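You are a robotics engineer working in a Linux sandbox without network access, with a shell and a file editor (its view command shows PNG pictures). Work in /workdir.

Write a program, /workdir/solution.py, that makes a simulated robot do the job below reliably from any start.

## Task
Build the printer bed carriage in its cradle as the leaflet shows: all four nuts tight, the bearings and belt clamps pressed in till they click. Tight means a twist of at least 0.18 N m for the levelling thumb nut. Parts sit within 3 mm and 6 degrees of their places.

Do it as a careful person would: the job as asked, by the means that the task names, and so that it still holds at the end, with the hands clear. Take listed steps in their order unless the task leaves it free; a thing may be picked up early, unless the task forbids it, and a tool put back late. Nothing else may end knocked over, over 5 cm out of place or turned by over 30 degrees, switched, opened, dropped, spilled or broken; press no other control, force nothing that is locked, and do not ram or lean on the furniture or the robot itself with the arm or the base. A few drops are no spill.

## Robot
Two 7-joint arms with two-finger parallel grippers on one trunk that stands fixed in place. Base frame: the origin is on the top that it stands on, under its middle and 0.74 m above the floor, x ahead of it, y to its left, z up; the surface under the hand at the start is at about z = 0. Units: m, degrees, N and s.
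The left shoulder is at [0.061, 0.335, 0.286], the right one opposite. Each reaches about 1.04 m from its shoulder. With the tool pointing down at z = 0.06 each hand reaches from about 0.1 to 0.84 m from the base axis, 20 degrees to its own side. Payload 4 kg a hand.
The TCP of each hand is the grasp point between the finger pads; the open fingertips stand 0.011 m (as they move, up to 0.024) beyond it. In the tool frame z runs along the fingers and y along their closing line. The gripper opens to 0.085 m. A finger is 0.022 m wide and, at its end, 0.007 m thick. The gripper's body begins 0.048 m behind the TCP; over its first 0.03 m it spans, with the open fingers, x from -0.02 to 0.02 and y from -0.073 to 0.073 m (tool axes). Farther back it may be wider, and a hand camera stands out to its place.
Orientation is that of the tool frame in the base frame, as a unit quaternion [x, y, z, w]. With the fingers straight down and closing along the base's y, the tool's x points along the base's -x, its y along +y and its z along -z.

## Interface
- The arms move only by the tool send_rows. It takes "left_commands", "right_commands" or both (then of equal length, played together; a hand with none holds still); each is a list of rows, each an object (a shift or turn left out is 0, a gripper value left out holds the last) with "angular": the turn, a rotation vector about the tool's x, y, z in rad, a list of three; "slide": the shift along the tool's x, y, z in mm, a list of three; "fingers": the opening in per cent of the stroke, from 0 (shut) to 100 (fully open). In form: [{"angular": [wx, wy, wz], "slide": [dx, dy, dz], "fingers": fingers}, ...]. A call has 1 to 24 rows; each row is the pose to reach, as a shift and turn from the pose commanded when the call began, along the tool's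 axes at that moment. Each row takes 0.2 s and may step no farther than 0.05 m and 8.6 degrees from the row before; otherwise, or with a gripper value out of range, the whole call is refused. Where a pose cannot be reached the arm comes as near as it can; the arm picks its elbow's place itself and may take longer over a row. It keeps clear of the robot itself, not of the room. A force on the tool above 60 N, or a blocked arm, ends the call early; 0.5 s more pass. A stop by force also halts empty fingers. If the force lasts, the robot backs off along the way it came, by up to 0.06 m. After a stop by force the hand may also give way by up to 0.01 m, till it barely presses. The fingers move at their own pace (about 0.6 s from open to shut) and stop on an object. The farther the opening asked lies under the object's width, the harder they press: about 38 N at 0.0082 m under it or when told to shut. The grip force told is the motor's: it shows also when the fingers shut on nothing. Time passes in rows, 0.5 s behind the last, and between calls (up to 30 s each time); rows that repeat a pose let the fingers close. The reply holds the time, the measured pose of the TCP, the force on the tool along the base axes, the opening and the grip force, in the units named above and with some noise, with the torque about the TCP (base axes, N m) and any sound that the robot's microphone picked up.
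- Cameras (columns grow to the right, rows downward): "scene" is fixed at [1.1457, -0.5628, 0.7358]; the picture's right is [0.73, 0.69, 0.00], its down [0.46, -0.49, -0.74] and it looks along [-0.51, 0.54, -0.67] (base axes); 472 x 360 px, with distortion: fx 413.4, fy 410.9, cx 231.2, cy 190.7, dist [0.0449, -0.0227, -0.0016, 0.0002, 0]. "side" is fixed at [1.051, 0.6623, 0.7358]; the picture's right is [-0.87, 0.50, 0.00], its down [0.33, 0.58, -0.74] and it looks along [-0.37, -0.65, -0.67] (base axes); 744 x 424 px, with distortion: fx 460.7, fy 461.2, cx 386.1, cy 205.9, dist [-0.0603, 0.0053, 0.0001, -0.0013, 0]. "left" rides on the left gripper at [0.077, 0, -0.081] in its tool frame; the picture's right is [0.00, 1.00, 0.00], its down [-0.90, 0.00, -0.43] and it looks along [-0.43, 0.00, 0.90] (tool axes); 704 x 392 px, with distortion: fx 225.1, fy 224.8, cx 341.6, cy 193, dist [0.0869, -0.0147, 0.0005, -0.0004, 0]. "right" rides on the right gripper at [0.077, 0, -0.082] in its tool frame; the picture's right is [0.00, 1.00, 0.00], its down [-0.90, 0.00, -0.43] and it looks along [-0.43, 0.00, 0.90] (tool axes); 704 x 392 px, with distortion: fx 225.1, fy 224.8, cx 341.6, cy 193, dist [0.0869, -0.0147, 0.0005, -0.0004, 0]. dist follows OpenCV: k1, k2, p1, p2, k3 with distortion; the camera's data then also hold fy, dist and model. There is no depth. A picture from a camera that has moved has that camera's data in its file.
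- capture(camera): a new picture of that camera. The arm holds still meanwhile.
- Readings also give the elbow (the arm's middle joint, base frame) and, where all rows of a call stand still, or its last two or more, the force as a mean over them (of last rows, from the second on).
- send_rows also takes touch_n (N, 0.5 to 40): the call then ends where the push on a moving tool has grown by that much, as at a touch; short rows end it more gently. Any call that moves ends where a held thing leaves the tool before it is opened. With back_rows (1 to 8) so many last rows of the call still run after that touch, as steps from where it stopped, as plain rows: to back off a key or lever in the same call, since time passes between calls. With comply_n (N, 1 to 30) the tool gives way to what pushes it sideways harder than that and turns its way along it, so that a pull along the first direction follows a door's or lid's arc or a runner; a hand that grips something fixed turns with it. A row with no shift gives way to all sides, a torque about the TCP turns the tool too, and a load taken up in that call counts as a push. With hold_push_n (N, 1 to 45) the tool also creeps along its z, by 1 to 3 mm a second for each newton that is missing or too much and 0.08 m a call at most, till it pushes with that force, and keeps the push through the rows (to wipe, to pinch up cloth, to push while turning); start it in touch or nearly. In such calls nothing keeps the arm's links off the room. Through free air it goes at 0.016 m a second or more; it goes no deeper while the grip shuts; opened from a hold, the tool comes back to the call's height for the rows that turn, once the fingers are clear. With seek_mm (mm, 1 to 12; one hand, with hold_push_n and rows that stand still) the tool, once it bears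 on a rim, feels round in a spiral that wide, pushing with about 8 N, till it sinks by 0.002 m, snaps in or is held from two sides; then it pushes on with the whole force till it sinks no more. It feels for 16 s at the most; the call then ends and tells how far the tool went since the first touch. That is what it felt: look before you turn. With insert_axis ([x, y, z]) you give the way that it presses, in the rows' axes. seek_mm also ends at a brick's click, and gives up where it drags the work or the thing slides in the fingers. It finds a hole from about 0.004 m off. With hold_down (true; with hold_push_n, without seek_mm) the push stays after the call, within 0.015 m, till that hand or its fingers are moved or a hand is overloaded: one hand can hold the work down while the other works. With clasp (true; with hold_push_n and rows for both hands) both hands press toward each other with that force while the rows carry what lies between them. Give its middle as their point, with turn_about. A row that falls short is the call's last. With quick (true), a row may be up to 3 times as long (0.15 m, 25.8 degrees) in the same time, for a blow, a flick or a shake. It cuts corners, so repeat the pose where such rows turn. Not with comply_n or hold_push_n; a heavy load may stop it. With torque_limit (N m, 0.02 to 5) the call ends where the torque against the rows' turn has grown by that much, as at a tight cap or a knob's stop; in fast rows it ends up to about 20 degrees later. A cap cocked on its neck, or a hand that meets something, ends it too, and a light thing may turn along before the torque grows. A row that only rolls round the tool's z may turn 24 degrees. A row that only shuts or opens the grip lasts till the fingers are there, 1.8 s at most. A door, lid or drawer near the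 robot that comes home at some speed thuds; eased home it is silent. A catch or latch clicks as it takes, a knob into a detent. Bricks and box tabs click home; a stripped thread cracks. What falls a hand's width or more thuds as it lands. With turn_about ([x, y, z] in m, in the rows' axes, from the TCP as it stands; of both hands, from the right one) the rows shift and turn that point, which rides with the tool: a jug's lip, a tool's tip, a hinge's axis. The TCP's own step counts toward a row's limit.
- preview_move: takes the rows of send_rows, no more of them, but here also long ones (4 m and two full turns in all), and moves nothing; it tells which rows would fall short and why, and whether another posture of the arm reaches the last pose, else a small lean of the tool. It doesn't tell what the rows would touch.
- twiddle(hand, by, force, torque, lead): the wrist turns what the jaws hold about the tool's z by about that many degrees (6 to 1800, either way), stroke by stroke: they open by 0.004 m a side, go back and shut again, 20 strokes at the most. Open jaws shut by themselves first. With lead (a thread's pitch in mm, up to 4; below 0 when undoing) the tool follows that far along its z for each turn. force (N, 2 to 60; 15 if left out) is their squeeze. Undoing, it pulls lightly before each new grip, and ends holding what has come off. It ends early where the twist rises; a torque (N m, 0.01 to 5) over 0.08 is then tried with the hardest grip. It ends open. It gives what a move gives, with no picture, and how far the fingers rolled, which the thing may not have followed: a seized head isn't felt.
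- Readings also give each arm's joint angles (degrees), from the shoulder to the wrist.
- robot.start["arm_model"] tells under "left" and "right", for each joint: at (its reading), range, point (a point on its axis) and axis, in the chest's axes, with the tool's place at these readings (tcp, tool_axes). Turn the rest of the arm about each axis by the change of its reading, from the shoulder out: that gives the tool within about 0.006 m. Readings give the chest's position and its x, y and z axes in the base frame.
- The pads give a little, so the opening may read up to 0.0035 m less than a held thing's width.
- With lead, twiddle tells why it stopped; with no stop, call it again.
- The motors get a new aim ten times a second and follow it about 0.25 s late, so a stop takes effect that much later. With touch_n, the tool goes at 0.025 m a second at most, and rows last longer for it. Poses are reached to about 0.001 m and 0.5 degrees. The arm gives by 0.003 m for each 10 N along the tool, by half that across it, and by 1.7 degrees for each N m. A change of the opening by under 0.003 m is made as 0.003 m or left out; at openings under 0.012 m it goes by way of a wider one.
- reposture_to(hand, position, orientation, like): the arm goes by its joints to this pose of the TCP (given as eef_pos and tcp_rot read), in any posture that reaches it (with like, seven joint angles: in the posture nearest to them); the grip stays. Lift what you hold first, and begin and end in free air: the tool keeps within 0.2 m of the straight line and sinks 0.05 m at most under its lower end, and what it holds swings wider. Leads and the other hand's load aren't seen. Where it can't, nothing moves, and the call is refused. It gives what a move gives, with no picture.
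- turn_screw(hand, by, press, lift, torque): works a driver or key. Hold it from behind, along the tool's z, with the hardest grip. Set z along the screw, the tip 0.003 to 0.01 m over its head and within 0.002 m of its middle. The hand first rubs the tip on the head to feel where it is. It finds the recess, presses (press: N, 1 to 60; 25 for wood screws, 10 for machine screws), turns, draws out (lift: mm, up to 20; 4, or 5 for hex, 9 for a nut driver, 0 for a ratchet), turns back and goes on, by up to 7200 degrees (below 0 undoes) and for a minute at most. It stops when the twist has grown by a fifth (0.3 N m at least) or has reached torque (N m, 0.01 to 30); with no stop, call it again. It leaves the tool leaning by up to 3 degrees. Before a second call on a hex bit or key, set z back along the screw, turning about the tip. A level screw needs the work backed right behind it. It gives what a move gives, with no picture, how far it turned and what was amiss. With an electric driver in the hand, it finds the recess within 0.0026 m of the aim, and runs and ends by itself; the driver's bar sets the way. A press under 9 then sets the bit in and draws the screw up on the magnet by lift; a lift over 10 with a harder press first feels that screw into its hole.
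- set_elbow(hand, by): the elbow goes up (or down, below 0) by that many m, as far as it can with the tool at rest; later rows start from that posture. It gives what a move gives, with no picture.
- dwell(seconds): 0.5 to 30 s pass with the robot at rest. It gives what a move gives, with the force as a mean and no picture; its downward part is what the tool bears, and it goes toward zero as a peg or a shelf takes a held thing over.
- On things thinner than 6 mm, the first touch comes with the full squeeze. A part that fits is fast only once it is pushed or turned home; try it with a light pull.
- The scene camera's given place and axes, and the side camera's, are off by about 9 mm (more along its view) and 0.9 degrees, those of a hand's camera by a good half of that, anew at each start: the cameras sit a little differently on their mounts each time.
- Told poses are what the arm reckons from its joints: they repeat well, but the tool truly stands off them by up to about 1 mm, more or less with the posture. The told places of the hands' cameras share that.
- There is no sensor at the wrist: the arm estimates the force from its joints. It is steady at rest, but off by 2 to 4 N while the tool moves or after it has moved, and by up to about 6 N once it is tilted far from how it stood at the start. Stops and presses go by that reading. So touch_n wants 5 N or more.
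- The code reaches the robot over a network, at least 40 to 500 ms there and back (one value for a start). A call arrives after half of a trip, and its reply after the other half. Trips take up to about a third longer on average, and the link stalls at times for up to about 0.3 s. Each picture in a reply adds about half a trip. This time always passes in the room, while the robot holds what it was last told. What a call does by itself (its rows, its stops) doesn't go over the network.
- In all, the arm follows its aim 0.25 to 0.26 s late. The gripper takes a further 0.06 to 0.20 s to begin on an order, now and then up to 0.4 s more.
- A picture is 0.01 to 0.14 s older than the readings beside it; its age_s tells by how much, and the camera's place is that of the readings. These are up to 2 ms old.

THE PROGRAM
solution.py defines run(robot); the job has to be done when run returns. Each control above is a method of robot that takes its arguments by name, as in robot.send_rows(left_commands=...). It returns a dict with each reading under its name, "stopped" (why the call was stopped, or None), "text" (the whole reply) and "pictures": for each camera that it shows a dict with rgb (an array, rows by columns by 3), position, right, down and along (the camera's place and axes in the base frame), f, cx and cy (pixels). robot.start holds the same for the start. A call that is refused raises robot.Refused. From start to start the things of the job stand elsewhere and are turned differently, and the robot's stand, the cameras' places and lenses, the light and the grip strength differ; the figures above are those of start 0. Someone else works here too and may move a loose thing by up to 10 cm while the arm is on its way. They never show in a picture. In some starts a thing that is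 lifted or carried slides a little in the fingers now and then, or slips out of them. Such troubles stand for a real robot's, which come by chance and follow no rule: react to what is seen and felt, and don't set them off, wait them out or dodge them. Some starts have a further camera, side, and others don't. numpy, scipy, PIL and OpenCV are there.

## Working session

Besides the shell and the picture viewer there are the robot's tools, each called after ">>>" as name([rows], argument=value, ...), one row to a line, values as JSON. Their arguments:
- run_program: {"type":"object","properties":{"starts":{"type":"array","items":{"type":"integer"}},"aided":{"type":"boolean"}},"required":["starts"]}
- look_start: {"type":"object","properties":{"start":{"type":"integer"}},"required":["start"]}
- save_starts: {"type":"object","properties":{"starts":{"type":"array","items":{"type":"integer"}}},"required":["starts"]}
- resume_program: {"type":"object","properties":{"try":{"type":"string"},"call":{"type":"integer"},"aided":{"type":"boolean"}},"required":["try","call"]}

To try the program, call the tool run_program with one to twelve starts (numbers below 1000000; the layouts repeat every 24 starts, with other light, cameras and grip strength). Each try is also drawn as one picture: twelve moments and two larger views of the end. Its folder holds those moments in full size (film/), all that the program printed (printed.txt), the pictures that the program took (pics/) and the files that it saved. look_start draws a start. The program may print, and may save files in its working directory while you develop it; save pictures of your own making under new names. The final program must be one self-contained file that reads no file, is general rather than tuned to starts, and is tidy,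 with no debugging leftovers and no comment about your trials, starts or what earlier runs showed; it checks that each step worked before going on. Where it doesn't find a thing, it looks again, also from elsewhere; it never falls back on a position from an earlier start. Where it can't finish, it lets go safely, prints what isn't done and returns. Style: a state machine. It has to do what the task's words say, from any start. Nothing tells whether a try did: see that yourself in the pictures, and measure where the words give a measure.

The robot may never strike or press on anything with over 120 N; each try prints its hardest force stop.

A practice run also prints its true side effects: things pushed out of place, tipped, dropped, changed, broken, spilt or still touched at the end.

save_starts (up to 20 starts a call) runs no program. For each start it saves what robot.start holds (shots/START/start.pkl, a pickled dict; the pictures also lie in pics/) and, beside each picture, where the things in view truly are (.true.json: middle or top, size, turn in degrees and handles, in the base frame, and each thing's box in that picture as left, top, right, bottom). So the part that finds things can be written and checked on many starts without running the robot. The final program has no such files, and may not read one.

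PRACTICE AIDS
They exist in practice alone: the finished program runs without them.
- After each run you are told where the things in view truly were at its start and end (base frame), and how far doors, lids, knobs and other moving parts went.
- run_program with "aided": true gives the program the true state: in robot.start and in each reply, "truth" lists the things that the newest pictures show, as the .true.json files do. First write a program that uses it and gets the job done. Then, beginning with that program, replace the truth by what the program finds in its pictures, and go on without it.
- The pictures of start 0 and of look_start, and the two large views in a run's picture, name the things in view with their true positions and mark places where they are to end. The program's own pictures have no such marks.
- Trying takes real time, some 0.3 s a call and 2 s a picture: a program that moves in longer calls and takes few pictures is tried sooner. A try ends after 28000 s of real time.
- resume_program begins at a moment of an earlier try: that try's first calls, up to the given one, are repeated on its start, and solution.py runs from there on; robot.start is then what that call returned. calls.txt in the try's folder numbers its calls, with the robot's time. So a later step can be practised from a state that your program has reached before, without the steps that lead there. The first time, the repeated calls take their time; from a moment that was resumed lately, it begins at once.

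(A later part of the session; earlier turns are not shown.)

```bash
cd /workdir && cat src/f_arm.py src/g_station.py
```

```text
# ---------------------------------------------------------------- moving an arm

class Arm:
    """Commands and readings of one arm; `aim` is the pose that the tool was last told to hold."""

    def __init__(self, station, hand):
        self.station, self.hand = station, hand
        start = station.robot.start
        self.kinematics = Kinematics(start["arm_model"][hand], start)
        self.mount = inverse(self.tool) @ View(start["pictures"][hand]).pose
        self.aim = self.tool
        self.gains = np.ones(3)
        self.cradle = None
        self.load = np.zeros((0, 4))
        outward = np.sign(self.kinematics.shoulder[1]) * 35 * DEG
        self.parking = shift(*self.kinematics.shoulder[:2]) @ spin(Z, outward) @ shift(0.4, 0, 0.33) @ pointing(0, 0)

    def reading(self, name):
        return np.array(self.station.readings[f"{self.hand}_{name}"], float)

    @property
    def tool(self):
        return pose(self.reading("eef_pos"), Rotation.from_quat(self.reading("tcp_rot")).as_rotvec())

    @property
    def joints(self):
        return np.radians(self.reading("joint angles"))

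    @property
    def opening(self):
        return float(np.clip(self.reading("width"), 0, STROKE))

    def balls(self, joints, hand):
        links, tool = self.kinematics.link_balls(joints)
        return np.vstack([links, moved_balls(tool, hand)])

    def hand_and_load(self):
        return np.vstack([hand_balls(self.opening), self.load])

    def capture(self):
        """A picture whose pose is reckoned from the tool's, so that both are off in the same way."""
        self.rest()
        return self.view_of(self.station.robot.capture(camera=self.hand)["pictures"][self.hand])

    def view_of(self, picture):
        view = View(picture, self.gains)
        view.tool = self.tool
        view.mount(self.mount)
        view.screens = placed(view.tool, finger_solids(self.opening))
        return view

    def send(self, poses, fingers=None, **options):
        """One call through these poses; gives the reason for a stop, if any."""
        rows = []
        back = inverse(self.aim)
        for target, opening in zip(poses, np.broadcast_to(fingers, len(poses))):
            step = back @ target
            rows.append({"slide": (step[:3, 3] / MM).tolist(), "angular": turn_of(step).tolist()})
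            if opening is not None:
                rows[-1]["fingers"] = float(np.clip(100 * opening / STROKE, 0, 100))
        stopped = self.station.call("send_rows", **{f"{self.hand}_commands": rows}, **options)["stopped"]
        self.aim = self.tool if stopped or "hold_push_n" in options else poses[-1]
        return stopped

    def follow(self, path, stride=0.035, **options):
        """Goes through the poses of a path, in rows that are short enough; gives the reason for a stop."""
        rows = [self.aim]
        for target in path:
            first, step = rows[-1], inverse(rows[-1]) @ target
            count = int(max(norm(step[:3, 3]) / stride, norm(turn_of(step)) / (7.5 * DEG))) + 1
            rows += [between(first, target, (k + 1) / count) for k in range(count)]
        for index in range(1, len(rows), 24):
            stopped = self.send(rows[index:index + 24], **options)
            if stopped or not self.near(self.aim, 0.015):
                return stopped or "it fell short"
        return None

    def near(self, target, distance, angle=np.pi):
        step = inverse(self.tool) @ target
        return norm(step[:3, 3]) <= distance and norm(turn_of(step)) <= angle

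    def go(self, *path, stride=0.035, slack=1.0, **options):
        """Follows a path through free air, where the readings tell how well the aim is known."""
        stopped = self.follow(path, stride, **options)
        arrived = not stopped and self.near(path[-1], slack * 0.006, slack * 3 * DEG)
        if norm(self.reading("force")) < 9:
            self.aim = between(self.aim, self.tool, 0.35 if self.near(self.aim, 0.0015) else 1.0)
        if not arrived:
            raise Trouble(f"the {self.hand} arm did not arrive: {stopped or 'it fell short'}")

    def settle(self, target):
        """Takes the tool exactly over a place. The joints stick in small steps, so each new try is from higher up."""
        self.go(target, stride=0.005, touch_n=12)
        for _ in range(4):
            if apart(self.tool, target) < 0.35 * MM and self.near(target, MM, 0.2 * DEG):
                break
            if self.tool[2, 3] > target[2, 3] + 1.5 * MM:
                raise Trouble(f"the {self.hand} hand bears on something")
            self.go(raised(target, 0.003), target)

    def set_fingers(self, opening):
        self.send([self.aim], fingers=opening)

    def rest(self, seconds=0.5):
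        self.station.call("dwell", seconds=seconds)

    def fits(self, target, obstacles, hand, margin, link_margin=0.012):
        """Whether the arm can stand with its tool at this pose."""
        joints, strain = self.kinematics.solve(target)
        return (np.isfinite(strain[0]) and obstacles.clearance(moved_balls(target, hand)) >= margin
                and obstacles.clearance(self.kinematics.link_balls(joints[0])[0]) >= link_margin)

    def lifted(self, tool, hand, height):
        """A pose over this one with all of the hand above a height, drawn in or out where reach asks for it."""
        rise = max(height - lowest(moved_balls(tool, hand)), 0.0)
        inward = np.append(self.kinematics.shoulder[:2] - tool[:2, 3], 0)
        for pull in sorted(np.arange(-0.1, 0.21, 0.01), key=abs):
            target = pose(rise * Z + pull * inward / norm(inward)) @ tool
            if np.isfinite(self.kinematics.solve(target)[1][0]):
                return target
        return None

    def glide(self, ends, hand):
        """Poses between two ends, by way of the joints, with the lowest point of the hand on an even slope."""
        first, last = self.kinematics.solve(ends)[0]
        count = int(max(np.abs(last - first).max() / (5 * DEG), norm(ends[1][:3, 3] - ends[0][:3, 3]) / 0.02)) + 2
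        steps = [self.kinematics.forward(joints)[2] for joints in np.linspace(first, last, count)]
        levels = [lowest(moved_balls(step, hand)) for step in steps]
        return [raised(step, rise) for step, rise in zip(steps, np.linspace(levels[0], levels[-1], count) - levels)]

    def route(self, target, obstacles):
        """A clear path to a pose: up, across and down. A load stays as low as the way allows."""
        def passes(step, margin):
            return self.fits(step, obstacles, hand, margin, link_margin=0.004)

        hand, here = self.hand_and_load(), self.tool
        least = min(obstacles.clearance(moved_balls(end, hand)) for end in (here, target)) - MM
        heights = (0.0, 0.03 if len(self.load) else 0.06, 0.075, 0.1, 0.14, 0.2, 0.3)
        for height in heights if apart(here, target) < 0.05 else heights[1:]:
            ends = [self.lifted(end, hand, height) for end in (here, target)]
            if any(end is None for end in ends):
                continue
            steps, margin = self.glide(ends, hand), 0.012 if height else np.clip(least, 0.004, 0.012)
            needed = [next((lift for lift in np.arange(0, 0.2, 0.008) if passes(raised(step, lift), margin)), 0.0)
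                      for step in steps[1:-1]]
            distances = np.abs(np.subtract.outer(range(len(steps)), range(len(steps))))
            lifts = ([0.0, *needed, 0.0] - 0.015 * np.maximum(distances - 1, 0)).max(1)
            path = [raised(step, lift) for step, lift in zip(steps, lifts)]
            ramps = [between(low, high, share) for low, high in ((here, path[0]), (target, path[-1]))
                     for share in (0.3, 0.6, 1)]
            if (all(passes(step, margin) for step in path[1:-1])
                    and all(passes(step, min(0.004, least)) for step in ramps)):
                return [*path, target]
        raise Trouble(f"the {self.hand} arm has no clear way")

    def travel(self, target, obstacles):
        self.go(*self.route(target, obstacles))
        if abs(self.joints[2]) > 12 * DEG and obstacles.clearance(moved_balls(target, self.hand_and_load())) > 0.012:
            self.take_posture(target)

    def take_posture(self, target):
        """Goes by the joints to the posture with the elbow up."""
        reply = self.station.call("reposture_to", hand=self.hand, position=target[:3, 3].tolist(),
                                  orientation=Rotation.from_matrix(target[:3, :3]).as_quat().tolist(),
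                                  like=np.degrees(self.kinematics.solve(target)[0][0]).tolist())
        self.aim = self.tool if reply["stopped"] else target
        if reply["stopped"]:
            raise Trouble(f"the {self.hand} arm did not arrive: {reply['stopped']}")

    def sweep_clearance(self, target, obstacles):
        """The least gap on the way that take_posture would go."""
        first, last = self.joints, self.kinematics.solve(target)[0][0]
        hand = self.hand_and_load()
        return min(obstacles.clearance(self.balls(first + share * (last - first), hand))
                   for share in np.linspace(0.05, 1, 20))


# ---------------------------------------------------------------- the workplace

class Station:
    """The robot at its bench, and what is known of the things on the bench."""

    def __init__(self, robot):
        self.robot = robot
        self.readings = dict(robot.start)
        self.arms = [Arm(self, hand) for hand in ("left", "right")]
        self.working = []
        self.cradle = self.bench = self.leaflet = None
        self.parts = []
        self.clicked = False
        self.failed_holds = Counter()

    def call(self, name, **arguments):
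        try:
            reply = getattr(self.robot, name)(**arguments)
        except self.robot.Refused as refusal:
            raise Trouble(f"{name} was refused: {refusal}") from refusal
        self.readings.update(reply)
        self.clicked |= any(sound in str(reply.get("heard")) for sound in ("snap", "click"))
        return reply

    def obstacles(self, arm, without=(), parked=False):
        """All that this arm has to keep off; with `parked`, the other arm is taken to be out of the way."""
        room = Obstacles()
        room.add(np.eye(4), TRUNK)
        if self.cradle is None:
            room.add(np.eye(4), [UNKNOWN_BENCH])
        else:
            room.add(self.cradle, [BOARD, *STOPS])
            room.add(self.bench, SURROUNDINGS)
            room.add(*((self.bench, LEAFLET_ANYWHERE) if self.leaflet is None else (self.leaflet, LEAFLET)))
        for other in self.arms:
            room.add_balls(np.array([(*other.kinematics.shoulder[:2], z, 0.05) for z in np.arange(0, 0.21, 0.04)]))
            if other is not arm and not (parked and other in self.working):
                balls = other.balls(other.joints, other.hand_and_load())
                room.add_balls(balls[balls[:, 3] > 0] + (0, 0, 0, 0.02))
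        for part in self.parts:
            if part not in without:
                room.add(part.pose, part.kind.bulk)
        return room

    def park(self, arm):
        if not arm.near(arm.parking, 0.02):
            arm.travel(arm.parking, self.obstacles(arm))

    def make_way(self, arm):
        for other in self.working:
            if other is not arm:
                self.park(other)

    def unfold(self, arm):
        """Takes an arm from whatever posture it is in to its parking place, with the elbow up."""
        for lift in (0.0, 0.06, 0.12):
            target = raised(arm.parking, lift)
            if arm.tool[2, 3] < target[2, 3]:
                arm.follow([raised(arm.tool, target[2, 3] - arm.tool[2, 3])])
            if arm.sweep_clearance(target, self.obstacles(arm)) > 0.005:
                arm.take_posture(target)
                return
        raise Trouble(f"the {arm.hand} arm has no room to unfold")

    def look(self, arm, choices):
        """A picture from the best of some tool poses, given with their costs; None if the arm can reach none."""
        self.make_way(arm)
        room, hand = self.obstacles(arm), arm.hand_and_load()
        poses, costs = zip(*choices)
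        costs = costs + arm.kinematics.solve(poses)[1]
        for index in np.argsort(costs)[:min(60, np.isfinite(costs).sum())]:
            if arm.fits(poses[index], room, hand, 0.02):
                arm.travel(poses[index], room)
                return arm.capture()
        return None

    def nearest_arm(self, point):
        return min(self.working, key=lambda arm: norm(arm.kinematics.shoulder[:2] - point[:2]))

    def look_down(self, point, distance, arm, heading, slant=0.0):
        """A picture of a point from straight above or at a slant, as nearly as the arm can manage."""
        sight = CAMERA_LOOKS - 0.1 * CAMERA_DOWN
        choices = [(pose(point) @ pointing(turn, lean) @ pose(-distance * sight - CAMERA_AT),
                    3 * (lean + slant - 22 * DEG) ** 2 + 1 - np.cos(turn - heading))
                   for turn in np.arange(0, 360, 15) * DEG for lean in np.arange(-30, 61, 7.5) * DEG]
        return self.look(arm, choices)

    def view_round(self, arm):
        """Pictures of all that lies within an arm's reach."""
        base = shift(*arm.kinematics.shoulder[:2])
        side = np.sign(base[1, 3])
        views = [self.look(arm, [(base @ spin(Z, side * heading * DEG) @ shift(reach, 0, 0.38) @ pointing(0, 25 * DEG),
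                                  -reach) for reach in (0.3, 0.4, 0.5)]) for heading in (80, 20, -30)]
        self.park(arm)
        return [view for view in views if view is not None]

    def view_cradle(self, arm):
        """Pictures of the cradle with the hand rolled to several sides."""
        centre = self.cradle[:3, 3] + MAT_TOP * Z
        outward = centre[:2] - arm.kinematics.shoulder[:2]
        views = []
        for swing, roll, distance in ((0, -100, 0.11), (30, -30, 0.15), (0, 0, 0.08), (-30, 30, 0.15), (0, 100, 0.11)):
            heading = np.arctan2(outward[1], outward[0]) + swing * DEG
            views.append(self.look(arm, [
                (pose(centre) @ pointing(heading, lean) @ spin(Z, roll * DEG) @ shift(z=-distance), 2 * lean ** 2)
                for lean in np.arange(-40, 61, 5) * DEG]))
        return [view for view in views if view is not None]

    def view_bench(self, arm, points, distance):
        """Pictures of those points of the bench that lie on this arm's side."""
        points = [point for point in carry(self.bench, points) if self.nearest_arm(point) is arm]
        views = [self.look_down(point, distance, arm, yaw_of(self.bench)) for point in points]
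        return [view for view in views if view is not None]

    def calibrate(self, arm):
        """Finds how an arm's camera sits and tints; gives the pictures that this took."""
        near = self.view_cradle(arm)
        far = self.view_bench(arm, OVERVIEW, 0.33)
        if len(near) < 3:
            raise Trouble(f"the {arm.hand} arm cannot view the cradle")
        arm.mount, arm.cradle = calibrate(near + far, arm.mount, find_cradle(near, self.cradle))
        arm.gains = colour_gains(near, arm.cradle)
        for view in near + far:
            view.mount(arm.mount)
            view.balance(arm.gains)
        self.set_cradle(arm.cradle)
        return far + near[1::2]

    def set_cradle(self, cradle):
        self.cradle = cradle
        self.bench = max((cradle @ spin(Z, side * 90 * DEG) for side in (1, -1)), key=lambda frame: frame[0, 0])

    # ------------------------------------------------------------ keeping track of the parts

    def of_kind(self, kind):
        return [part for part in self.parts if part.kind is kind]

    def floor(self, point):
        """The height of what a loose part would lie on at a point; None outside the workplace."""
        if not covers(self.bench, [WORKPLACE], point):
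            return None
        sheets = [(self.cradle, BOARD)] + [(part.pose, sheet) for part in self.parts if part.kind in FLAT
                                           for sheet in part.kind.layers[0].solids]
        return max([0.0] + [carry(place, sheet)[:, 2].max() for place, sheet in sheets
                            if covers(place, [sheet], point)])

    def resting(self, place):
        """How a bearing lies at a place: level, or with one end up on the edge of something."""
        along = np.linspace(-0.022, 0.022, 23)
        heights = np.array([self.floor(point) or 0.0 for point in carry(place, np.outer(along, X))])
        slopes = np.arange(-20, 21) * 0.015
        middles = (heights - np.outer(slopes, along)).max(1)
        best = np.argmin(middles + 1e-4 * np.abs(slopes))
        return (shift(*place[:2, 3], middles[best]) @ spin(Z, yaw_of(place)) @ spin(Y, -np.arctan(slopes[best]))
                @ BEARING.rests[0])

    def screens(self, kind):
        """What may hide a part of this kind in a picture, or look like it."""
        solids = [*TRUNK, *(rod(*arm.kinematics.shoulder[:2] / MM, 0, 340, 50, 12) for arm in self.arms)]
        if self.leaflet is not None:
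            solids += placed(self.leaflet, LEAFLET)
        if kind in (BEARING, REST):
            solids += placed(self.cradle, STOPS)
            solids += [solid for part in self.parts if part.kind in FLAT for solid in part.solids]
        return solids + [solid for part in self.parts if part.fitted and (part.kind in SMALL or kind is CLAMP)
                         for solid in part.solids]

    def search(self, kind, views):
        """The loose parts of a kind that these pictures show, the likeliest first."""
        if kind in FLAT:
            places = [find_flat(kind, views, self.bench, self.screens(kind))]
        else:
            places = [place for _, place in find_small(kind, views, self.screens(kind), self.floor)]
        return [Part(kind, place) for place in places if place is not None]

    def take_stock(self, views):
        """Lists the loose parts anew."""
        self.parts = [part for part in self.parts if part.fitted]
        for kind in FLAT + SMALL:
            missing = kind.count - len(self.of_kind(kind))
            self.parts += self.search(kind, views)[:missing] if missing else []

    def loose(self, kind):
        return [part for part in self.of_kind(kind) if not part.fitted]

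    def view_closely(self, point, slant=0.0):
        """Pictures of a point from two sides."""
        arm = self.nearest_arm(point)
        outward = point[:2] - arm.kinematics.shoulder[:2]
        views = [self.look_down(point, 0.16, arm, np.arctan2(outward[1], outward[0]) + swing * DEG, slant)
                 for swing in (-60, 60)]
        if None in views:
            raise Trouble("no camera can be brought close")
        return views

    def inspect(self, part):
        """Finds from close by how a small part lies, and whether it leans on something."""
        kind, point, screens = part.kind, part.middle, self.screens(part.kind)
        views = self.view_closely(point)
        best = next((find for find in find_small(kind, views, screens, self.floor)
                     if norm(carry(find.pose, centre_of(kind)) - point) < 0.03), Find(0.0, part.pose))
        if kind is BEARING:
            best = best._replace(pose=self.resting(best.pose))
        elif best.score < 0.78:
            views = self.view_closely(point, 30 * DEG) + views
            level = best_fit(kind, views, [best.pose], ON_THE_BENCH, screens)
            leaning = find_leaning(kind, views, screens, self.floor, point)
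            best = leaning if leaning.score > level.score + 0.08 else level
        if best.score < 0.45:
            raise Trouble(f"the {kind.name} is not where it should be")
        part.pose = best.pose
        self.measure(part, views)

    def confirm(self, part, view):
        """Measures a part where it was just left; if one picture leaves a doubt, looks again from two sides."""
        expected = part.pose
        with suppress(Trouble):
            self.measure(part, [view])
            if apart(part.pose, expected) < 0.003:
                return
        part.pose = expected
        self.measure(part, self.view_closely(part.middle))

    def measure(self, part, views):
        """Finds from close pictures where exactly a part is."""
        bottom = np.vstack(part.solids)[:, 2].min()
        around = [solid for other in self.parts if other is not part for solid in other.solids]
        screens = [solid for solid in around + placed(self.cradle, STOPS) if solid[:, 2].max() > bottom + 0.006]
        round_from_above = part.kind in (SPRING, NUT) and abs(part.pose[2, 2]) > 0.99
        spread = ON_THE_BENCH * (1, 1, 1, 1, 1, 0.001 if round_from_above else 1)
        frame = pose(part.middle, Z * yaw_of(part.pose))
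        found = fit(views, part.kind.layers, part.pose, frame, spread, (10, 6, 3, 2), screens)
        if found.support < (0.35 if part.fast else 0.5) and (part.kind in FLAT or resemblance(
                views, part.kind.layers[0], found.pose, {view: view.clear(screens) for view in views}) < 0.45):
            raise Trouble(f"the {part.kind.name} is not where it should be")
        part.pose = found.pose
        return found
```

```bash
cd /workdir && cat src/h_plan.py src/i_handle.py
```

```text
# ---------------------------------------------------------------- planning how a part gets to its place

JAW_GAP = 0.004
Move = namedtuple("Move", "arm grasp start end goal cost")


def over(tool):
    """The pose from which the hand looks at a part before taking it."""
    return raised(tool, 0.022) @ shift(z=-0.025)


def free_spots(station, part):
    """Some well spread places on the bare bench where a part can be set down and taken anew."""
    grid = carry(station.bench, [(x, y, 0.01) for x in np.arange(-0.28, 0.11, 0.02)
                                 for y in np.arange(-0.42, 0.43, 0.02)])
    radius = norm(np.vstack(part.kind.bulk) - middle_of(part.kind.bulk)).max()
    room = station.obstacles(None, [part], parked=True)
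    gaps = room.gaps(np.column_stack([grid, np.full(len(grid), radius)]))
    stretch = sum(np.abs(norm(grid[:, :2] - arm.kinematics.shoulder[:2]) - 0.48) for arm in station.working)
    spots = []
    for index in np.argsort(0.1 * stretch - np.minimum(gaps, 0.08)):
        if gaps[index] > 0.022 and all(norm(grid[index] - spot) > 0.11 for spot in spots):
            spots.append(grid[index])
    return [shift(*spot[:2]) for spot in spots[:6]]


def stages(station, part):
    """The ways in which a part can be set down on the bare bench."""
    kind = part.kind
    return [spot @ spin(Z, yaw) @ rest for spot in free_spots(station, part) for rest in kind.rests
            for yaw in np.arange(0, 360, 360 if len(kind.symmetries) > 4 and abs(rest[2, 2]) > 0.9 else 20) * DEG]


def plan_move(station, part, goals, final=None):
    """The first move of the cheapest chain of moves that takes a part to one of the goals.

    Between moves the part is set down on a free spot, in any way that it can lie. In the graph of the search,
    each place of the part is joined to each hold (an arm and a grasp) that works there. If a `final` hold is
    given, only that one may be used at the goals.
    """
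    kind = part.kind
    places = np.array([part.pose, *goals, *stages(station, part)])
    holds = list(product(station.working, kind.grasps))
    rooms = {arm: station.obstacles(arm, [part], parked=True) for arm in station.working}
    hands = [np.vstack([hand_balls(grasp.width + gap) for gap in (0, 2 * JAW_GAP)]) for _, grasp in holds]

    tools = places[:, None, None] @ np.array(kind.symmetries) @ np.array([grasp.tool for _, grasp in holds])[:, None]
    costs = np.full(tools.shape[:3], np.inf)
    for index, (arm, grasp) in enumerate(holds):
        heights = tools[:, index, :, 2] @ np.column_stack([hands[index][:, :3], np.ones(len(hands[index]))]).T
        above = (heights - hands[index][:, 3]).min(-1) > 0.5 * MM
        if final is not None and not (arm is final.arm and grasp is final.grasp):
            above[1:1 + len(goals)] = False
        if above.any():
            strains = [arm.kinematics.solve(raised(tools[:, index][above], lift))[1] for lift in (0.0, 0.04)]
            costs[:, index][above] = 0.7 + grasp.cost + station.failed_holds[arm, id(grasp)] + np.maximum(*strains)

    def surcharge(place, hold, turn):
        """Infinite where the hand has no room, and a little where it has to be taken from a tight spot."""
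        arm, tool, hand = holds[hold][0], tools[place, hold, turn], hands[hold]
        if not all(arm.fits(step, rooms[arm], hand, 0.5 * MM) for step in (tool, raised(tool, 0.012), over(tool))):
            return np.inf
        return float(place == 0 and rooms[arm].gaps(moved_balls(raised(tool, 0.002), hand)).min() < 0.0025)

    checked = set()
    for _ in range(900):
        graph = np.zeros((len(places) + len(holds),) * 2)
        graph[:len(places), len(places):] = np.nan_to_num(costs.min(2), posinf=0)
        totals, before = dijkstra(graph, directed=False, indices=0, return_predecessors=True)
        goal = int(np.argmin(totals[1:1 + len(goals)]))
        if np.isinf(totals[1 + goal]):
            break
        chain = [1 + goal]
        while chain[0] != 0:
            chain.insert(0, before[chain[0]])
        links = [(min(pair), max(pair) - len(places)) for pair in zip(chain, chain[1:])]
        links = [(*link, int(costs[link].argmin())) for link in links]
        if checked.issuperset(links):
            arm, grasp = holds[links[0][1]]
            return Move(arm, grasp, tools[links[0]], tools[links[1]], goal if len(links) == 2 else None,
                        totals[1 + goal])
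        for link in links:
            while link not in checked and np.isfinite(costs[link]):
                costs[link] += surcharge(*link)
                checked.add(link)
                link = (*link[:2], int(costs[link[:2]].argmin()))
    raise Trouble(f"no hand can take the {kind.name} to its place")


Swing = namedtuple("Swing", "arm grasp yaw span")


def plan_swing(station, place):
    """How a hand can turn a nut at this place: clockwise from `yaw` through `span`.

    Far studs are out of reach for an upright hand, so the hand leans and swings round the stud on a cone.
    """
    choices = []
    for arm, grasp in product(station.working, TURNING_GRASPS):
        tools = np.array([place @ turn @ grasp.tool for turn in ANY_TURN])
        strains = np.maximum(*(arm.kinematics.solve(raised(tools, lift))[1] for lift in (0.0, 0.04)))
        for first, steps in product(range(len(tools)), (4, 6, 8)):
            sweep = np.arange(first, first - steps - 1, -1)
            choices.append((strains[sweep].max() + 3 * grasp.cost + 5 / steps, arm, grasp, tools[sweep]))
    rooms = {arm: station.obstacles(arm, [nut for nut in station.of_kind(NUT) if apart(nut.pose, place) < 0.01],
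                                    parked=True) for arm in station.working}
    for cost, arm, grasp, tools in sorted(choices, key=lambda choice: choice[0]):
        hand = hand_balls(grasp.width + 2 * JAW_GAP)
        if np.isfinite(cost) and all(arm.fits(tool, rooms[arm], hand, MM) for tool in (*tools, over(tools[0]))):
            return Swing(arm, grasp, yaw_of(tools[0] @ inverse(grasp.tool)), (len(tools) - 1) * 15 * DEG)
    raise Trouble("no hand can turn a nut there")
# ---------------------------------------------------------------- handling parts

IN_THE_HAND = np.array([2, 0.5, 2, 1, 6, 1])
TOUCH = 6


class Hold:
    """A part in a hand; `seat` is its pose in the tool frame, and `seen` how it showed when it was taken."""

    def __init__(self, station, part, move):
        self.station, self.part, self.arm, self.grasp = station, part, move.arm, move.grasp
        self.seat = self.seen = inverse(move.grasp.tool)
        self.origin, self.landing = move.start @ self.seat, move.end @ self.seat
        self.opening = move.grasp.width + 2 * JAW_GAP
        part.pose = self.origin

    @property
    def gripping(self):
        return self.arm.reading("grasp_force") > 5 and self.arm.opening > 0.004

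    @property
    def crosswise(self):
        """Whether a standing clamp is a quarter turn from how it was thought to be; its head is nearly square."""
        return (self.part.kind is CLAMP and tilt_of(self.origin) < 0.1
                and (self.arm.opening > 0.017) != (self.grasp.width > 0.017))

    def tool_for(self, place):
        return place @ inverse(self.seat)

    def approach(self):
        """Looks at the part from close by and brings the open fingers down round it."""
        station, part, arm = self.station, self.part, self.arm
        station.make_way(arm)
        arm.set_fingers(self.opening)
        arm.travel(over(self.tool_for(part.pose)), station.obstacles(arm))
        expected = part.pose
        station.measure(part, [arm.capture()])
        if apart(part.pose, expected) > 0.008:
            raise Trouble(f"the {part.kind.name} has moved")
        self.origin, tool = part.pose, self.tool_for(part.pose)
        arm.settle(raised(tool, 0.012))
        if arm.follow([tool], stride=0.002, touch_n=TOUCH) and not arm.near(tool, 0.002):
            raise Trouble(f"the fingers met something beside the {part.kind.name}")

    def take(self):
        arm, kind = self.arm, self.part.kind
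        self.approach()
        arm.set_fingers(0.0)
        if abs(arm.opening - self.grasp.width + 0.001) > 0.003:
            arm.set_fingers(max(self.opening, arm.opening + 2 * JAW_GAP))
            raise Trouble(f"the fingers missed the {kind.name}")
        self.seat = self.seen = pose((inverse(arm.tool) @ self.tool_for(self.origin))[:3, 3] * (1, 0, 1)) @ self.seat
        self.seen = self.sight(arm.capture()).pose
        if kind in FLAT:
            self.seat = self.seen
        arm.load = moved_balls(self.seat, balls_of(kind.bulk))
        arm.go(raised(arm.aim, 0.02), stride=0.006)
        self.feel()

    def feel(self):
        if not self.gripping:
            raise Trouble(f"the {self.part.kind.name} slipped out of the fingers")

    def sight(self, view):
        """How the part sits in the hand, going by a picture."""
        found = fit([view], self.part.kind.layers, view.tool @ self.seen, view.tool, IN_THE_HAND, (8, 4, 2, 2))
        return found._replace(pose=inverse(view.tool) @ found.pose)

    def bring_over(self, place, height):
        """Takes the part over a place; gives a picture from there, and follows the part if it has slid."""
        self.arm.travel(self.tool_for(raised(place, height)), self.station.obstacles(self.arm, [self.part]))
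        view = self.arm.capture()
        self.feel()
        found = self.sight(view)
        if self.part.kind in FLAT and found.support > 0.5:
            self.seat = self.seen = found.pose
        self.part.pose = view.tool @ self.seat
        return view

    def height_over(self, place):
        self.part.pose = self.arm.tool @ self.seat
        return self.part.pose[2, 3] - place[2, 3]

    def lower(self, place, start):
        """Lowers the part straight to a place till it bears; gives how far over that place it is then."""
        self.arm.settle(self.tool_for(raised(place, start)))
        self.feel()
        self.arm.follow([self.tool_for(raised(place, -0.002))], stride=0.0015, touch_n=TOUCH)
        return self.height_over(place)

    def insert(self, place, depth):
        """Lowers the part into its seat, feeling for the way in if it bears on the rim; gives the height left."""
        arm, self.station.clicked = self.arm, False
        if self.lower(place, depth + 0.004) > depth / 2:
            arm.send([arm.aim] * 3, seek_mm=3, hold_push_n=8, insert_axis=(-arm.aim[2, :3]).tolist())
        return self.height_over(place)

    def let_go(self):
        self.arm.set_fingers(max(self.opening, self.arm.opening + 2 * JAW_GAP))
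        self.arm.load = np.zeros((0, 4))
        tool = self.arm.aim
        self.arm.go(raised(tool, 0.012), over(tool), stride=0.008, slack=2.5)

    def put_down(self, place):
        self.bring_over(place, 0.02)
        if self.lower(place, 0.01) > 0.008:
            raise Trouble(f"something is in the way of the {self.part.kind.name}")
        self.let_go()
        self.part.pose = place


def plan_press(station, part):
    """An arm, and the pose at which its shut fingertips just touch the top of a part.

    A flat top takes the lowest edge of leaning fingers. A bearing takes their ends, which then lean across it.
    """
    top = pose(np.append(part.middle[:2], np.vstack(part.solids)[:, 2].max()))
    choices = []
    for arm, turn, lean in product(station.working, ANY_TURN, LEANS):
        on_edge = lean != 0 and part.kind is not BEARING
        tool = top @ turn @ pinch(0, lean, 0, (0, 0) if on_edge else (11, -11 * abs(np.sin(lean)))).tool
        if lean == 0 or on_edge or abs(tool[:3, 1] @ part.pose[:3, 0]) > 0.85:
            choices.append((arm, tool, 3 * lean ** 2 + 0.2 * apart(arm.tool, tool)
                            + max(arm.kinematics.solve([raised(tool, 0.02), raised(tool, -0.03)])[1])))
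    for arm, tool, cost in sorted(choices, key=lambda choice: choice[2]):
        if np.isfinite(cost) and arm.fits(tool, station.obstacles(arm, [part], parked=True), hand_balls(0.0), 0.002):
            return arm, tool
    raise Trouble(f"no hand can press on the {part.kind.name}")


def press_home(station, part):
    """Presses on a part, harder step by step, till it clicks. The arm gives far under such a push."""
    arm, tool = plan_press(station, part)
    station.make_way(arm)
    arm.set_fingers(0.0)
    arm.travel(raised(tool, 0.02), station.obstacles(arm))
    arm.go(raised(tool, 0.008), stride=0.01)
    for depth in np.arange(0.0, 0.045, 0.004):
        against_sliding = (arm.aim - tool)[:2, 3] - 0.5 * (arm.tool - tool)[:2, 3]
        stopped = arm.send([between(arm.aim, shift(*against_sliding, -depth) @ tool, share) for share in (0.5, 1)])
        if stopped or station.clicked or norm(arm.reading("force")) > 40 or apart(arm.tool, tool) > 0.007:
            break
    arm.send([between(arm.aim, raised(tool, 0.008), share) for share in np.linspace(0.2, 1, 5)])
    arm.go(raised(tool, 0.03), stride=0.01)


THREAD_LEAD = 0.0008
SEATED_TWIST = 0.13


def stroke(swing, place, span):
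    """Swings the open hand back round a nut, grips it with all its force, turns it and lets go.

    Gives the twist that was left at the end: how much the torque dropped as the fingers opened.
    """
    arm, grasp = swing.arm, swing.grasp

    def arc(first, last, press):
        return [pose(place[:3, 3] - press * Z, Z * (swing.yaw - angle)) @ grasp.tool
                for angle in np.linspace(first, last, int(abs(last - first) / (8.2 * DEG)) + 2)[1:]]

    turned = -yaw_of(spin(Z, -swing.yaw) @ arm.aim @ inverse(grasp.tool))
    if arm.send(arc(turned, 0, 0)) or arm.send([arm.aim, *arc(0, span, MM)], fingers=0.0):
        raise Trouble("the hand was stopped while it turned a nut")
    if abs(arm.opening - grasp.width + 0.001) > 0.003:
        raise Trouble("the nut is not between the fingers")
    loaded = arm.reading("torque")[2]
    arm.set_fingers(grasp.width + 2 * JAW_GAP)
    return loaded - arm.reading("torque")[2]


def tighten(swing, place):
    """Turns a nut down its stud to a place and on till the pads slip, which takes more twist than the job asks.

    One reading of the twist is too noisy to tell a seated nut from a free one, and it varies with how the pads
    lie on the knurl, so the mean of several short strokes of different lengths is taken.
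    """
    height = (swing.arm.aim @ inverse(swing.grasp.tool))[2, 3] - place[2, 3]
    for turns in (7, 2, 2):
        for _ in range(round(turns * 2 * np.pi / swing.span)):
            stroke(swing, raised(place, height), swing.span)
            height = max(height - THREAD_LEAD * swing.span / (2 * np.pi), 0.0)
        if np.mean([stroke(swing, place, span * DEG) for span in range(12, 34, 3)]) > SEATED_TWIST:
            return
    raise Trouble("a nut does not get tight")
```

```bash
cd /workdir && cat src/j_job.py; cat dev/hooks.py dev/x_job.py dev/x_dropC.py dev/build.py
```

```text
# ---------------------------------------------------------------- the job

PATIENCE = 8


class Job:
    """The state machine. Each state is a method that does one step, checks it and returns the next state."""

    def __init__(self, robot):
        self.station = Station(robot)
        self.calibrated = False
        self.part = self.hold = self.swing = None
        self.troubles = 0

    def run(self, state):
        while state is not None:
            try:
                state = state()
            except (Trouble, ValueError, cv2.error) as trouble:
                state = self.after(trouble)

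    def after(self, trouble):
        print(f"Trouble: {trouble}.")
        self.troubles += 1
        if self.troubles > PATIENCE:
            return self.finish
        return self.recover if self.calibrated else self.locate_again

    # ------------------------------------------------------------ what is due

    def base_of(self, kind):
        return self.station.of_kind(ASSEMBLY[kind].base)[0]

    def free_seats(self, kind):
        frame = self.station.cradle if kind is BED else self.base_of(kind).pose
        taken = [part.pose for part in self.station.of_kind(kind) if part.fitted]
        return [frame @ seat for seat in ASSEMBLY[kind].seats
                if all(apart(frame @ seat, place) > 0.015 for place in taken)]

    @property
    def due(self):
        """The kind of part that the leaflet's first unfinished step is about."""
        for kind in ASSEMBLY:
            if sum(part.fast for part in self.station.of_kind(kind)) < kind.count:
                return kind
        return None

    @property
    def unfastened(self):
        return next((part for part in self.station.parts if part.fitted and not part.fast), None)

    def in_the_way(self, part):
        return part.kind in SMALL and not part.fitted and covers(self.station.cradle, [BOARD], part.middle, 0.005)

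    def choose(self):
        if self.due is None:
            return self.finish
        if self.unfastened is not None:
            return self.tighten_nut if self.due is NUT else self.press_in
        if not self.station.loose(self.due):
            return self.look_again
        seat = self.free_seats(self.due)[0]
        parts = ([part for part in self.station.parts if self.in_the_way(part)]
                 or sorted(self.station.loose(self.due), key=lambda part: apart(part.pose, seat)))
        self.part = parts[self.troubles % len(parts)]
        return self.inspect_part if self.part.kind in SMALL else self.fit_part

    # ------------------------------------------------------------ looking round

    def locate(self):
        station = self.station
        pictures = dict(station.robot.start["pictures"])
        views = [arm.view_of(pictures.pop(arm.hand)) for arm in station.arms]
        station.set_cradle(find_cradle(views + [View(picture) for picture in pictures.values()]))
        return self.calibrate

    def locate_again(self):
        """Looks for the cradle with each hand in turn, from high up."""
        station = self.station
        station.cradle = None
        for arm in station.arms:
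            station.unfold(arm)
        station.set_cradle(find_cradle([view for arm in station.arms for view in station.view_round(arm)]))
        return self.calibrate

    def calibrate(self):
        """Readies the arms that reach the cradle, and finds the parts."""
        station = self.station
        station.working = [arm for arm in station.arms
                           if norm(arm.kinematics.shoulder[:2] - station.cradle[:2, 3]) < 0.88]
        for arm in station.arms:
            station.unfold(arm)
        views = [view for arm in station.working for view in station.calibrate(arm)]
        station.leaflet = find_leaflet(views, station.bench)
        station.take_stock(views)
        self.calibrated, self.troubles = True, 0
        return self.choose

    def survey(self):
        station = self.station
        views = [view for arm in station.working for view in station.view_bench(arm, [*OVERVIEW, (0, 0, 0)], 0.33)]
        station.take_stock(views)
        return self.choose

    def look_again(self):
        """Goes over the bench from lower down till the part that is due shows."""
        station = self.station
        station.take_stock([view for arm in station.working for view in station.view_bench(arm, CLOSE_VIEWS, 0.24)])
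        if not station.loose(self.due):
            raise Trouble(f"no {self.due.name} is in sight")
        return self.choose

    def inspect_part(self):
        self.station.inspect(self.part)
        if self.in_the_way(self.part) or not self.part.level:
            return self.set_aside
        if self.part.kind is not self.due:
            return self.choose
        return self.fit_nut if self.due is NUT else self.fit_part

    # ------------------------------------------------------------ assembling

    def take(self, goals, final=None):
        """Takes the chosen part, and sets it down and takes it anew till it is held right for a goal."""
        station, part = self.station, self.part
        for _ in range(7):
            move = plan_move(station, part, goals, final)
            self.hold = Hold(station, part, move)
            self.hold.take()
            if move.goal is None:
                self.hold.put_down(self.hold.landing)
            elif self.hold.crosswise:
                self.hold.put_down(self.hold.origin)
                part.pose = part.pose @ spin(Z, 90 * DEG)
            else:
                return self.hold
        raise Trouble(f"the {part.kind.name} does not come to lie right")

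    def set_aside(self):
        """Lays a part that is on the cradle, or that leans on something, on the bare bench."""
        part = self.part
        hold = self.take(stages(self.station, part))
        hold.put_down(hold.landing)
        self.hold = None
        self.station.confirm(part, hold.arm.capture())
        return self.choose

    def fit_part(self):
        """Lays the bed, a spring, the plate, a bearing or a belt clamp into its seat."""
        station, kind = self.station, self.due
        depth = ASSEMBLY[kind].depth
        hold = self.take(self.free_seats(kind))
        view = hold.bring_over(hold.landing, depth + 0.01)
        if kind is BED:
            place = hold.arm.cradle @ inverse(station.cradle) @ hold.landing
        else:
            base = self.base_of(kind)
            seat = inverse(base.pose) @ hold.landing
            station.measure(base, [view])
            place = base.pose @ seat
        if hold.insert(place, depth) > depth / 2:
            raise Trouble(f"the {kind.name} does not go in")
        hold.let_go()
        part, self.hold = hold.part, None
        part.pose = place
        if kind not in (BEARING, CLAMP):
            station.confirm(part, hold.arm.capture())
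            if apart(part.pose, place) > 0.004:
                raise Trouble(f"the {kind.name} lies beside its place")
            part.fast, self.troubles = True, 0
        part.fitted = True
        return self.choose

    def press_in(self):
        part = self.unfastened
        if not self.station.clicked:
            press_home(self.station, part)
        part.fast = self.station.clicked
        if not part.fast:
            part.fitted = self.troubles < 2
            raise Trouble(f"the {part.kind.name} does not click in")
        self.troubles = 0
        return self.choose

    def fit_nut(self):
        """Sets a nut on a stud, aiming by pictures of the bed from both ends of the hand's swing."""
        station, bed = self.station, self.base_of(NUT)
        goal = self.free_seats(NUT)[0]
        seat, swing = inverse(bed.pose) @ goal, plan_swing(station, raised(goal, -NUT_ENTRY))
        hold = self.take([goal], swing)
        station.measure(bed, [hold.bring_over(pose(goal[:3, 3], Z * yaw), 0.018)
                              for yaw in (swing.yaw - swing.span, swing.yaw)])
        place = pose((bed.pose @ seat)[:3, 3], Z * swing.yaw)
        if not -0.0015 < hold.insert(place, ASSEMBLY[NUT].depth) < 0.008:
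            raise Trouble("the thumb nut does not go on its stud")
        hold.part.pose = shift(*(hold.part.pose + place)[:2, 3] / 2, place[2, 3] - NUT_ENTRY)
        hold.part.fitted, self.swing = True, swing
        hold.arm.load = np.zeros((0, 4))
        return self.tighten_nut

    def tighten_nut(self):
        station, nut = self.station, self.unfastened
        if self.hold is None:
            nut.fitted = False
            station.measure(nut, station.view_closely(nut.middle))
            nut.fitted = True
            tool = pose(nut.pose[:3, 3], Z * self.swing.yaw) @ self.swing.grasp.tool
            self.hold = Hold(station, nut, Move(self.swing.arm, self.swing.grasp, tool, tool, 0, 0.0))
            self.hold.approach()
        tighten(self.swing, nut.pose)
        nut.fast, self.troubles = True, 0
        self.hold.let_go()
        self.hold = None
        return self.choose

    # ------------------------------------------------------------ when things go wrong

    def free_hands(self):
        """Sets down what is held and draws the hand back."""
        hold, self.hold = self.hold, None
        if hold is None:
            return
        self.station.failed_holds[hold.arm, id(hold.grasp)] += 0.4
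        try:
            if hold.gripping and not hold.part.fitted:
                hold.arm.go(raised(hold.arm.aim, 0.035), stride=0.006)
                hold.put_down(hold.origin)
                return
        except Trouble as trouble:
            print(f"Trouble: {trouble}.")
        hold.let_go()

    def recover(self):
        self.free_hands()
        return self.survey

    def finish(self):
        self.troubles = PATIENCE
        try:
            self.free_hands()
            for arm in self.station.working:
                self.station.park(arm)
        except Trouble as trouble:
            print(f"Trouble: {trouble}.")
        for kind in ASSEMBLY:
            done = sum(part.fast for part in self.station.of_kind(kind))
            if done < kind.count:
                print(f"Not done: {kind.name}, {done} of {kind.count} fitted.")
        if self.due is None:
            print("The bed carriage is built.")


def run(robot):
    job = Job(robot)
    job.run(job.locate)
# ---- development hooks
import pickle, time, traceback, base64, zlib, io
np.set_printoptions(precision=2, suppress=True, linewidth=200)
DEV = {'calls': 0, 'views': 0, 'station': None}
LOG = open('log.txt', 'w')
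KINDS = {k.name: k for k in (*FLAT, *SMALL)}
def log(*a):
    st = DEV['station']
    print('[%d %.0fs]' % (DEV['calls'], st.readings.get('clock', 0) if st else 0), *a, file=LOG, flush=True)
def say(*a):
    log(*a); print(*a)
def show6(T):
    return '(%s | %s)' % (' '.join('%.1f' % v for v in T[:3, 3] * 1e3), ' '.join('%.1f' % v for v in turn_of(T) / DEG))
def truth_of(st, name, near):
    ts = [t for t in st.readings.get('truth', []) if name in t['name']]
    if not ts: return None
    t = min(ts, key=lambda t: norm(np.array(t['centre'])[:2] - near[:2]))
    return t['centre'], t['yaw'], t['tilt']
_capture = Arm.capture
def _dev_capture(self):
    robot = self.station.robot
    self.rest()
    reply = robot.capture(camera=self.hand); DEV['calls'] += 1
    if 'truth' in reply: self.station.readings['truth'] = reply['truth']
    view = self.view_of(reply['pictures'][self.hand])
    DEV['views'] += 1
    view.number = DEV['views']; view.truth = reply.get('truth')
    ok, png = cv2.imencode('.png', reply['pictures'][self.hand]['rgb'])
    pickle.dump({**view.__dict__, 'rgb': png, 'maps': {}, 'hand': self.hand, 'opening': self.opening, 'joints': self.joints, 'gains': self.gains,
                 'truth': reply.get('truth'), 'state': freeze(self.station)}, open(f'view{view.number:03d}.pkl', 'wb'))
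    log('view', view.number, self.hand)
    return view
Arm.capture = _dev_capture
_call = Station.call
def _dev_call(self, name, **a):
    DEV['station'] = self
    DEV['calls'] += 1
    r = _call(self, name, **a)
    hand = a.get('hand') or ('left' if 'left_commands' in a else 'right' if 'right_commands' in a else None)
    arm = [x for x in self.arms if x.hand == hand]
    extra = {k: v for k, v in a.items() if k not in ('left_commands', 'right_commands', 'position', 'orientation', 'like', 'hand')}
    known = {k for k in r if k.startswith(('left_', 'right_', 'chest'))} | {'text', 'pictures', 'truth', 'clock', 'stopped'} | {k for k in r if 'allow a turn' in k}
    if name == 'dwell' and a['seconds'] == 0.5: return r
    log(name, hand, len(a.get(f'{hand}_commands', ())) or '', extra or '', *([np.round(arm[0].tool[:3, 3] * 1e3, 1), 'F', arm[0].reading('force'), 'T', arm[0].reading('torque'), 'w%.1f' % (arm[0].opening * 1e3), 'g%.0f' % arm[0].reading('grasp_force')] if arm else []),
        (r['stopped'] or '')[:110], {k: r[k] for k in r if k not in known} or '')
    return r
Station.call = _dev_call
_measure = Station.measure
def _dev_measure(self, part, views, *a, **k):
    before = part.pose
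    try: r = _measure(self, part, views, *a, **k)
    except Trouble as e:
        log('measure failed', e); raise
    log('measure', part.kind.name, 'sup %.2f n %d' % (r.support, r.count), 'moved', show6(inverse(pose(before[:3, 3])) @ part.pose @ inverse(before) @ pose(before[:3, 3])), 'mid', part.middle * 1e3, 'yaw %.1f' % (yaw_of(part.pose) / DEG), 'truth', truth_of(self, part.kind.name, part.middle))
    return r
Station.measure = _dev_measure
class _P(pickle.Pickler):
    def persistent_id(self, o):
        if isinstance(o, Kind): return ('kind', o.name)
        if DEV['station'] is not None and o is DEV['station'].robot: return ('robot', '')
        if isinstance(o, type) and globals().get(o.__name__) is o and o.__module__ == Station.__module__: return ('class', o.__name__)
        return None
def freeze(obj):
    st = DEV['station']
    if st is None: return None
    keep = st.readings; st.readings = {k: v for k, v in keep.items() if k not in ('pictures', 'text')}
    f = io.BytesIO()
    try: _P(f).dump(obj)
    finally: st.readings = keep
    return zlib.compress(f.getvalue())
def thaw(data, robot):
    class U(pickle.Unpickler):
        def persistent_load(self, p): return KINDS[p[1]] if p[0] == 'kind' else robot if p[0] == 'robot' else globals()[p[1]]
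    return U(io.BytesIO(zlib.decompress(data))).load()
def checkpoint(name, obj):
    pickle.dump((DEV['calls'], freeze(obj)), open(f'state_{name}.pkl', 'wb')); log('CHECKPOINT', name, DEV['calls'])
def resumed(robot):
    if 'RESUME' not in globals(): return None
    DEV['calls'], data = pickle.loads(base64.b64decode(RESUME))
    obj = thaw(data, robot)
    st = obj[0] if isinstance(obj, tuple) else getattr(obj, 'station', obj)
    for a in st.arms:
        if not hasattr(a, 'aim'): a.aim = a.tool
    DEV['station'] = st
    return obj
_sight = Hold.sight
def _dev_sight(self, view):
    f = _sight(self, view)
    mid = carry(view.tool @ self.seat, middle_of(self.part.kind.bulk))
    t = truth_of(self.station, self.part.kind.name, mid)
    log('sight', self.part.kind.name, 'sup %.2f n %d' % (f.support, f.count), 'slip', show6(f.pose @ inverse(self.seen)), 'true-seat', t and ((np.array(t[0]) - mid) * 1e3, t[2]))
    return f
Hold.sight = _dev_sight
_plan = plan_move
def plan_move(station, part, *a, **k):
    t = time.time(); m = _plan(station, part, *a, **k)
    f = lambda T: round(np.degrees(np.arctan2(T[2, 0], -T[2, 2])))
    log('PLAN', part.kind.name, m.arm.hand, 'w%.0f' % (m.grasp.width * 1e3), 'lean', f(m.start), f(m.end), 'from', m.start[:3, 3] * 1e3, 'to', m.end[:3, 3] * 1e3, 'goal', m.goal, 'cost %.1f' % m.cost, '%.1fs' % (time.time() - t))
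    return m
_insert = Hold.insert
def _dev_insert(self, place, depth):
    r = _insert(self, place, depth); log('INSERT', self.part.kind.name, '%.1f' % (r * 1e3), 'off', (self.part.pose - place)[:2, 3] * 1e3); return r
Hold.insert = _dev_insert
_inspect = Station.inspect; _best_fit = best_fit; SCORES = []
def best_fit(kind, views, guesses, spread, screens):
    f = _best_fit(kind, views, guesses, spread, screens); SCORES.append('%s%.2f' % ('L' if spread is LEANING else '', f.score)); return f
def _dev_inspect(self, part):
    SCORES.clear()
    try: _inspect(self, part)
    finally: log('INSPECT', part.kind.name, ' '.join(SCORES), 'tilt %.0f' % (tilt_of(part.pose) / DEG), 'level', part.level, 'mid', part.middle * 1e3, 'truth', truth_of(self, part.kind.name, part.middle))
Station.inspect = _dev_inspect
_tighten = tighten; _stroke = stroke; REC = []
def stroke(swing, place, span):
    t = _stroke(swing, place, span); REC.append((span, t)); return t
def tighten(swing, axis):
    REC.clear()
    try: _tighten(swing, axis)
    finally:
        short = [t for s, t in REC if s < 0.5]
        log('TIGHTEN', swing.arm.hand, 'span %.0f' % (swing.span / DEG), 'turns %.1f' % (sum(s for s, t in REC if s > 0.5) / 2 / np.pi), 'twist', ' '.join('%.0f%s' % (100 * t, 's' if s < 0.5 else '') for s, t in REC), 'mean %.0f' % (100 * np.mean(short[-8:] or [0])), '|')
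def dev_run(job, state):
    n = 0
    while state is not None:
        name = DEV['state'] = state.__name__; DEV['job'] = job
        if job.calibrated and job.due is globals().get('STOP_AT', 0): say('stop here'); return
        if name != 'choose': log('STATE', name, getattr(job.due, 'name', None))
        if name == 'choose' and job.station.cradle is not None:
            checkpoint('c%04d' % DEV['calls'], job)
        try: state = state()
        except Trouble as e:
            log('TROUBLE', e); state = quiet(job.after, e)
            n += 1
            if n > globals().get('MAX_TROUBLES', 6): say('too many'); return
_stock = Station.take_stock
def _dev_stock(self, views):
    _stock(self, views); log('STOCK', ' '.join('%s(%d,%d,%d/%d)' % (p.kind.name.split()[-1][:3], *np.round(p.middle * 1e3), tilt_of(p.pose) / DEG) for p in self.parts if not p.fitted))
    seen = {}
    for v in views:
        for t in getattr(v, 'truth', None) or []: seen[(t['name'].split()[-1][:3], *np.round(np.array(t['centre']) * 1e3).astype(int).tolist(), t['tilt'])] = 1
    log('TRUE ', ' '.join('%s(%d,%d,%d/%d)' % k for k in sorted(seen)))
Station.take_stock = _dev_stock
def run(robot):
    try:
        job = resumed(robot)
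        if job is None:
            job = Job(robot); DEV['station'] = job.station; state = job.locate
        else:
            if not isinstance(job, Job):
                st = job[0] if isinstance(job, tuple) else job
                st.clicked = False; st.failed_holds = Counter()
                for p in st.parts: p.fast = p.fitted
                job = Job.__new__(Job); job.__dict__.update(station=st, hold=None, swing=None, views=[], troubles=0)
            state = job.choose
        if 'prepare' in globals(): state = prepare(job) or state
        dev_run(job, state)
        import resource; log('END', 'rss', resource.getrusage(0).ru_maxrss // 1024, 'cpu %.0f' % time.process_time())
    except Exception:
        log(traceback.format_exc()); print(traceback.format_exc()[-150:])

def quiet(f, *a):
    import contextlib
    with contextlib.redirect_stdout(io.StringIO()): return f(*a)
import os
MAX_TROUBLES = 20
RNG = np.random.default_rng(zlib.crc32(os.getcwd().encode()) + int(time.time() * 1000) % 100000)
QUOTA = [{NUT: 3, CLAMP: 2}, {SPRING: 1, BEARING: 3, CLAMP: 1}, {NUT: 1, BEARING: 1, CLAMP: 3}][RNG.integers(3)]
_travel = Arm.travel
def _drop_travel(self, target, obstacles):
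    job = DEV['job']; hold = job.hold
    if (hold and hold.arm is self and len(self.load) and QUOTA.get(hold.part.kind) and apart(self.tool, target) > 0.1 and DEV['state'] != 'recover'
            and job.troubles < 2 and RNG.random() < (0.4 if hold.part.kind is SPRING else 0.7)):
        QUOTA[hold.part.kind] -= 1
        path = self.route(target, obstacles)
        k = max(1, int(RNG.uniform(0.1, 1) * (len(path) - 3)))
        self.follow(path[:k]); self.follow(path[k:k + 3], fingers=self.opening + 0.012)
        log('INJECTED DROP', hold.part.kind.name, self.tool[:3, 3] * 1e3, 'in cradle frame', carry(inverse(self.station.cradle), self.tool[:3, 3]) * 1e3)
        raise Trouble('injected drop')
    _travel(self, target, obstacles)
Arm.travel = _drop_travel
PATIENCE = 5
import sys,glob,base64,pickle
files=[a for a in sys.argv[1:] if a.endswith('.py')]; states=[a for a in sys.argv[1:] if a.endswith('.pkl')]
parts=[open(f).read().rstrip('\n')+'\n' for f in sorted(glob.glob('/workdir/src/*.py'))]+[open('/workdir/dev/'+f).read() for f in files]
for s in states:
    d=open(s,'rb').read(); parts.append('RESUME = %r\n'%base64.b64encode(d).decode()); print('resume at call',pickle.loads(d)[0])
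src='\n\n'.join(parts)
compile(src,'solution.py','exec')
open('/workdir/solution.py','w').write(src); print(len(src.splitlines()),'lines')
```

```bash
cd /workdir && ls runs | tail -30; grep -n "seek_mm" runs/028_start98/log.txt | head; grep -n "TROUBLE\|INJECTED" runs/028_start98/log.txt | head -20
```

```text
026_start39
026_start42
026_start46
026_start55
026_start57
026_start58
027_start65
027_start66
027_start68
027_start70
027_start71
027_start73
027_start76
027_start79
027_start80
027_start81
027_start84
027_start86
028_start101
028_start102
028_start106
028_start107
028_start109
028_start111
028_start112
028_start115
028_start117
028_start96
028_start98
028_start99
848:[784 1645s] send_rows left 3 {'seek_mm': 3, 'hold_push_n': 8, 'insert_axis': [0.002234690519370453, -0.0017345359716149779, 0.9999959987636177]} [702.9 155.8  67.3] F [-2.5  2.5 10.6] T [-0.33  0.11 -0.17] w30.4 g40  {'the left tool went since the first touch': [-0.0014, 0.0015, -0.0004]}
200:[189 365s] TROUBLE the left arm did not arrive: stopped in row 9 (left hand): the held thing left the tool; the commanded pose is now the measured one
379:[347 657s] INJECTED DROP thumb nut [560.1  74.9  96.1] in cradle frame [ 5.3  80.63 96.1 ]
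380:[347 657s] TROUBLE injected drop
433:[396 764s] INJECTED DROP thumb nut [505.7  42.5  68. ] in cradle frame [-27.02 135.08  68.  ]
434:[396 764s] TROUBLE injected drop
787:[728 1516s] INJECTED DROP thumb nut [601.   90.6  92.4] in cradle frame [20.94 39.71 92.4 ]
788:[728 1516s] TROUBLE injected drop
887:[819 1745s] TROUBLE the hand was stopped while it turned a nut
920:[851 1819s] TROUBLE the thumb nut is not where it should be
959:[891 1911s] TROUBLE the belt clamp is not where it should be
991:[920 1982s] TROUBLE no hand can take the thumb nut to its place
1031:[961 2079s] TROUBLE the belt clamp is not where it should be
```

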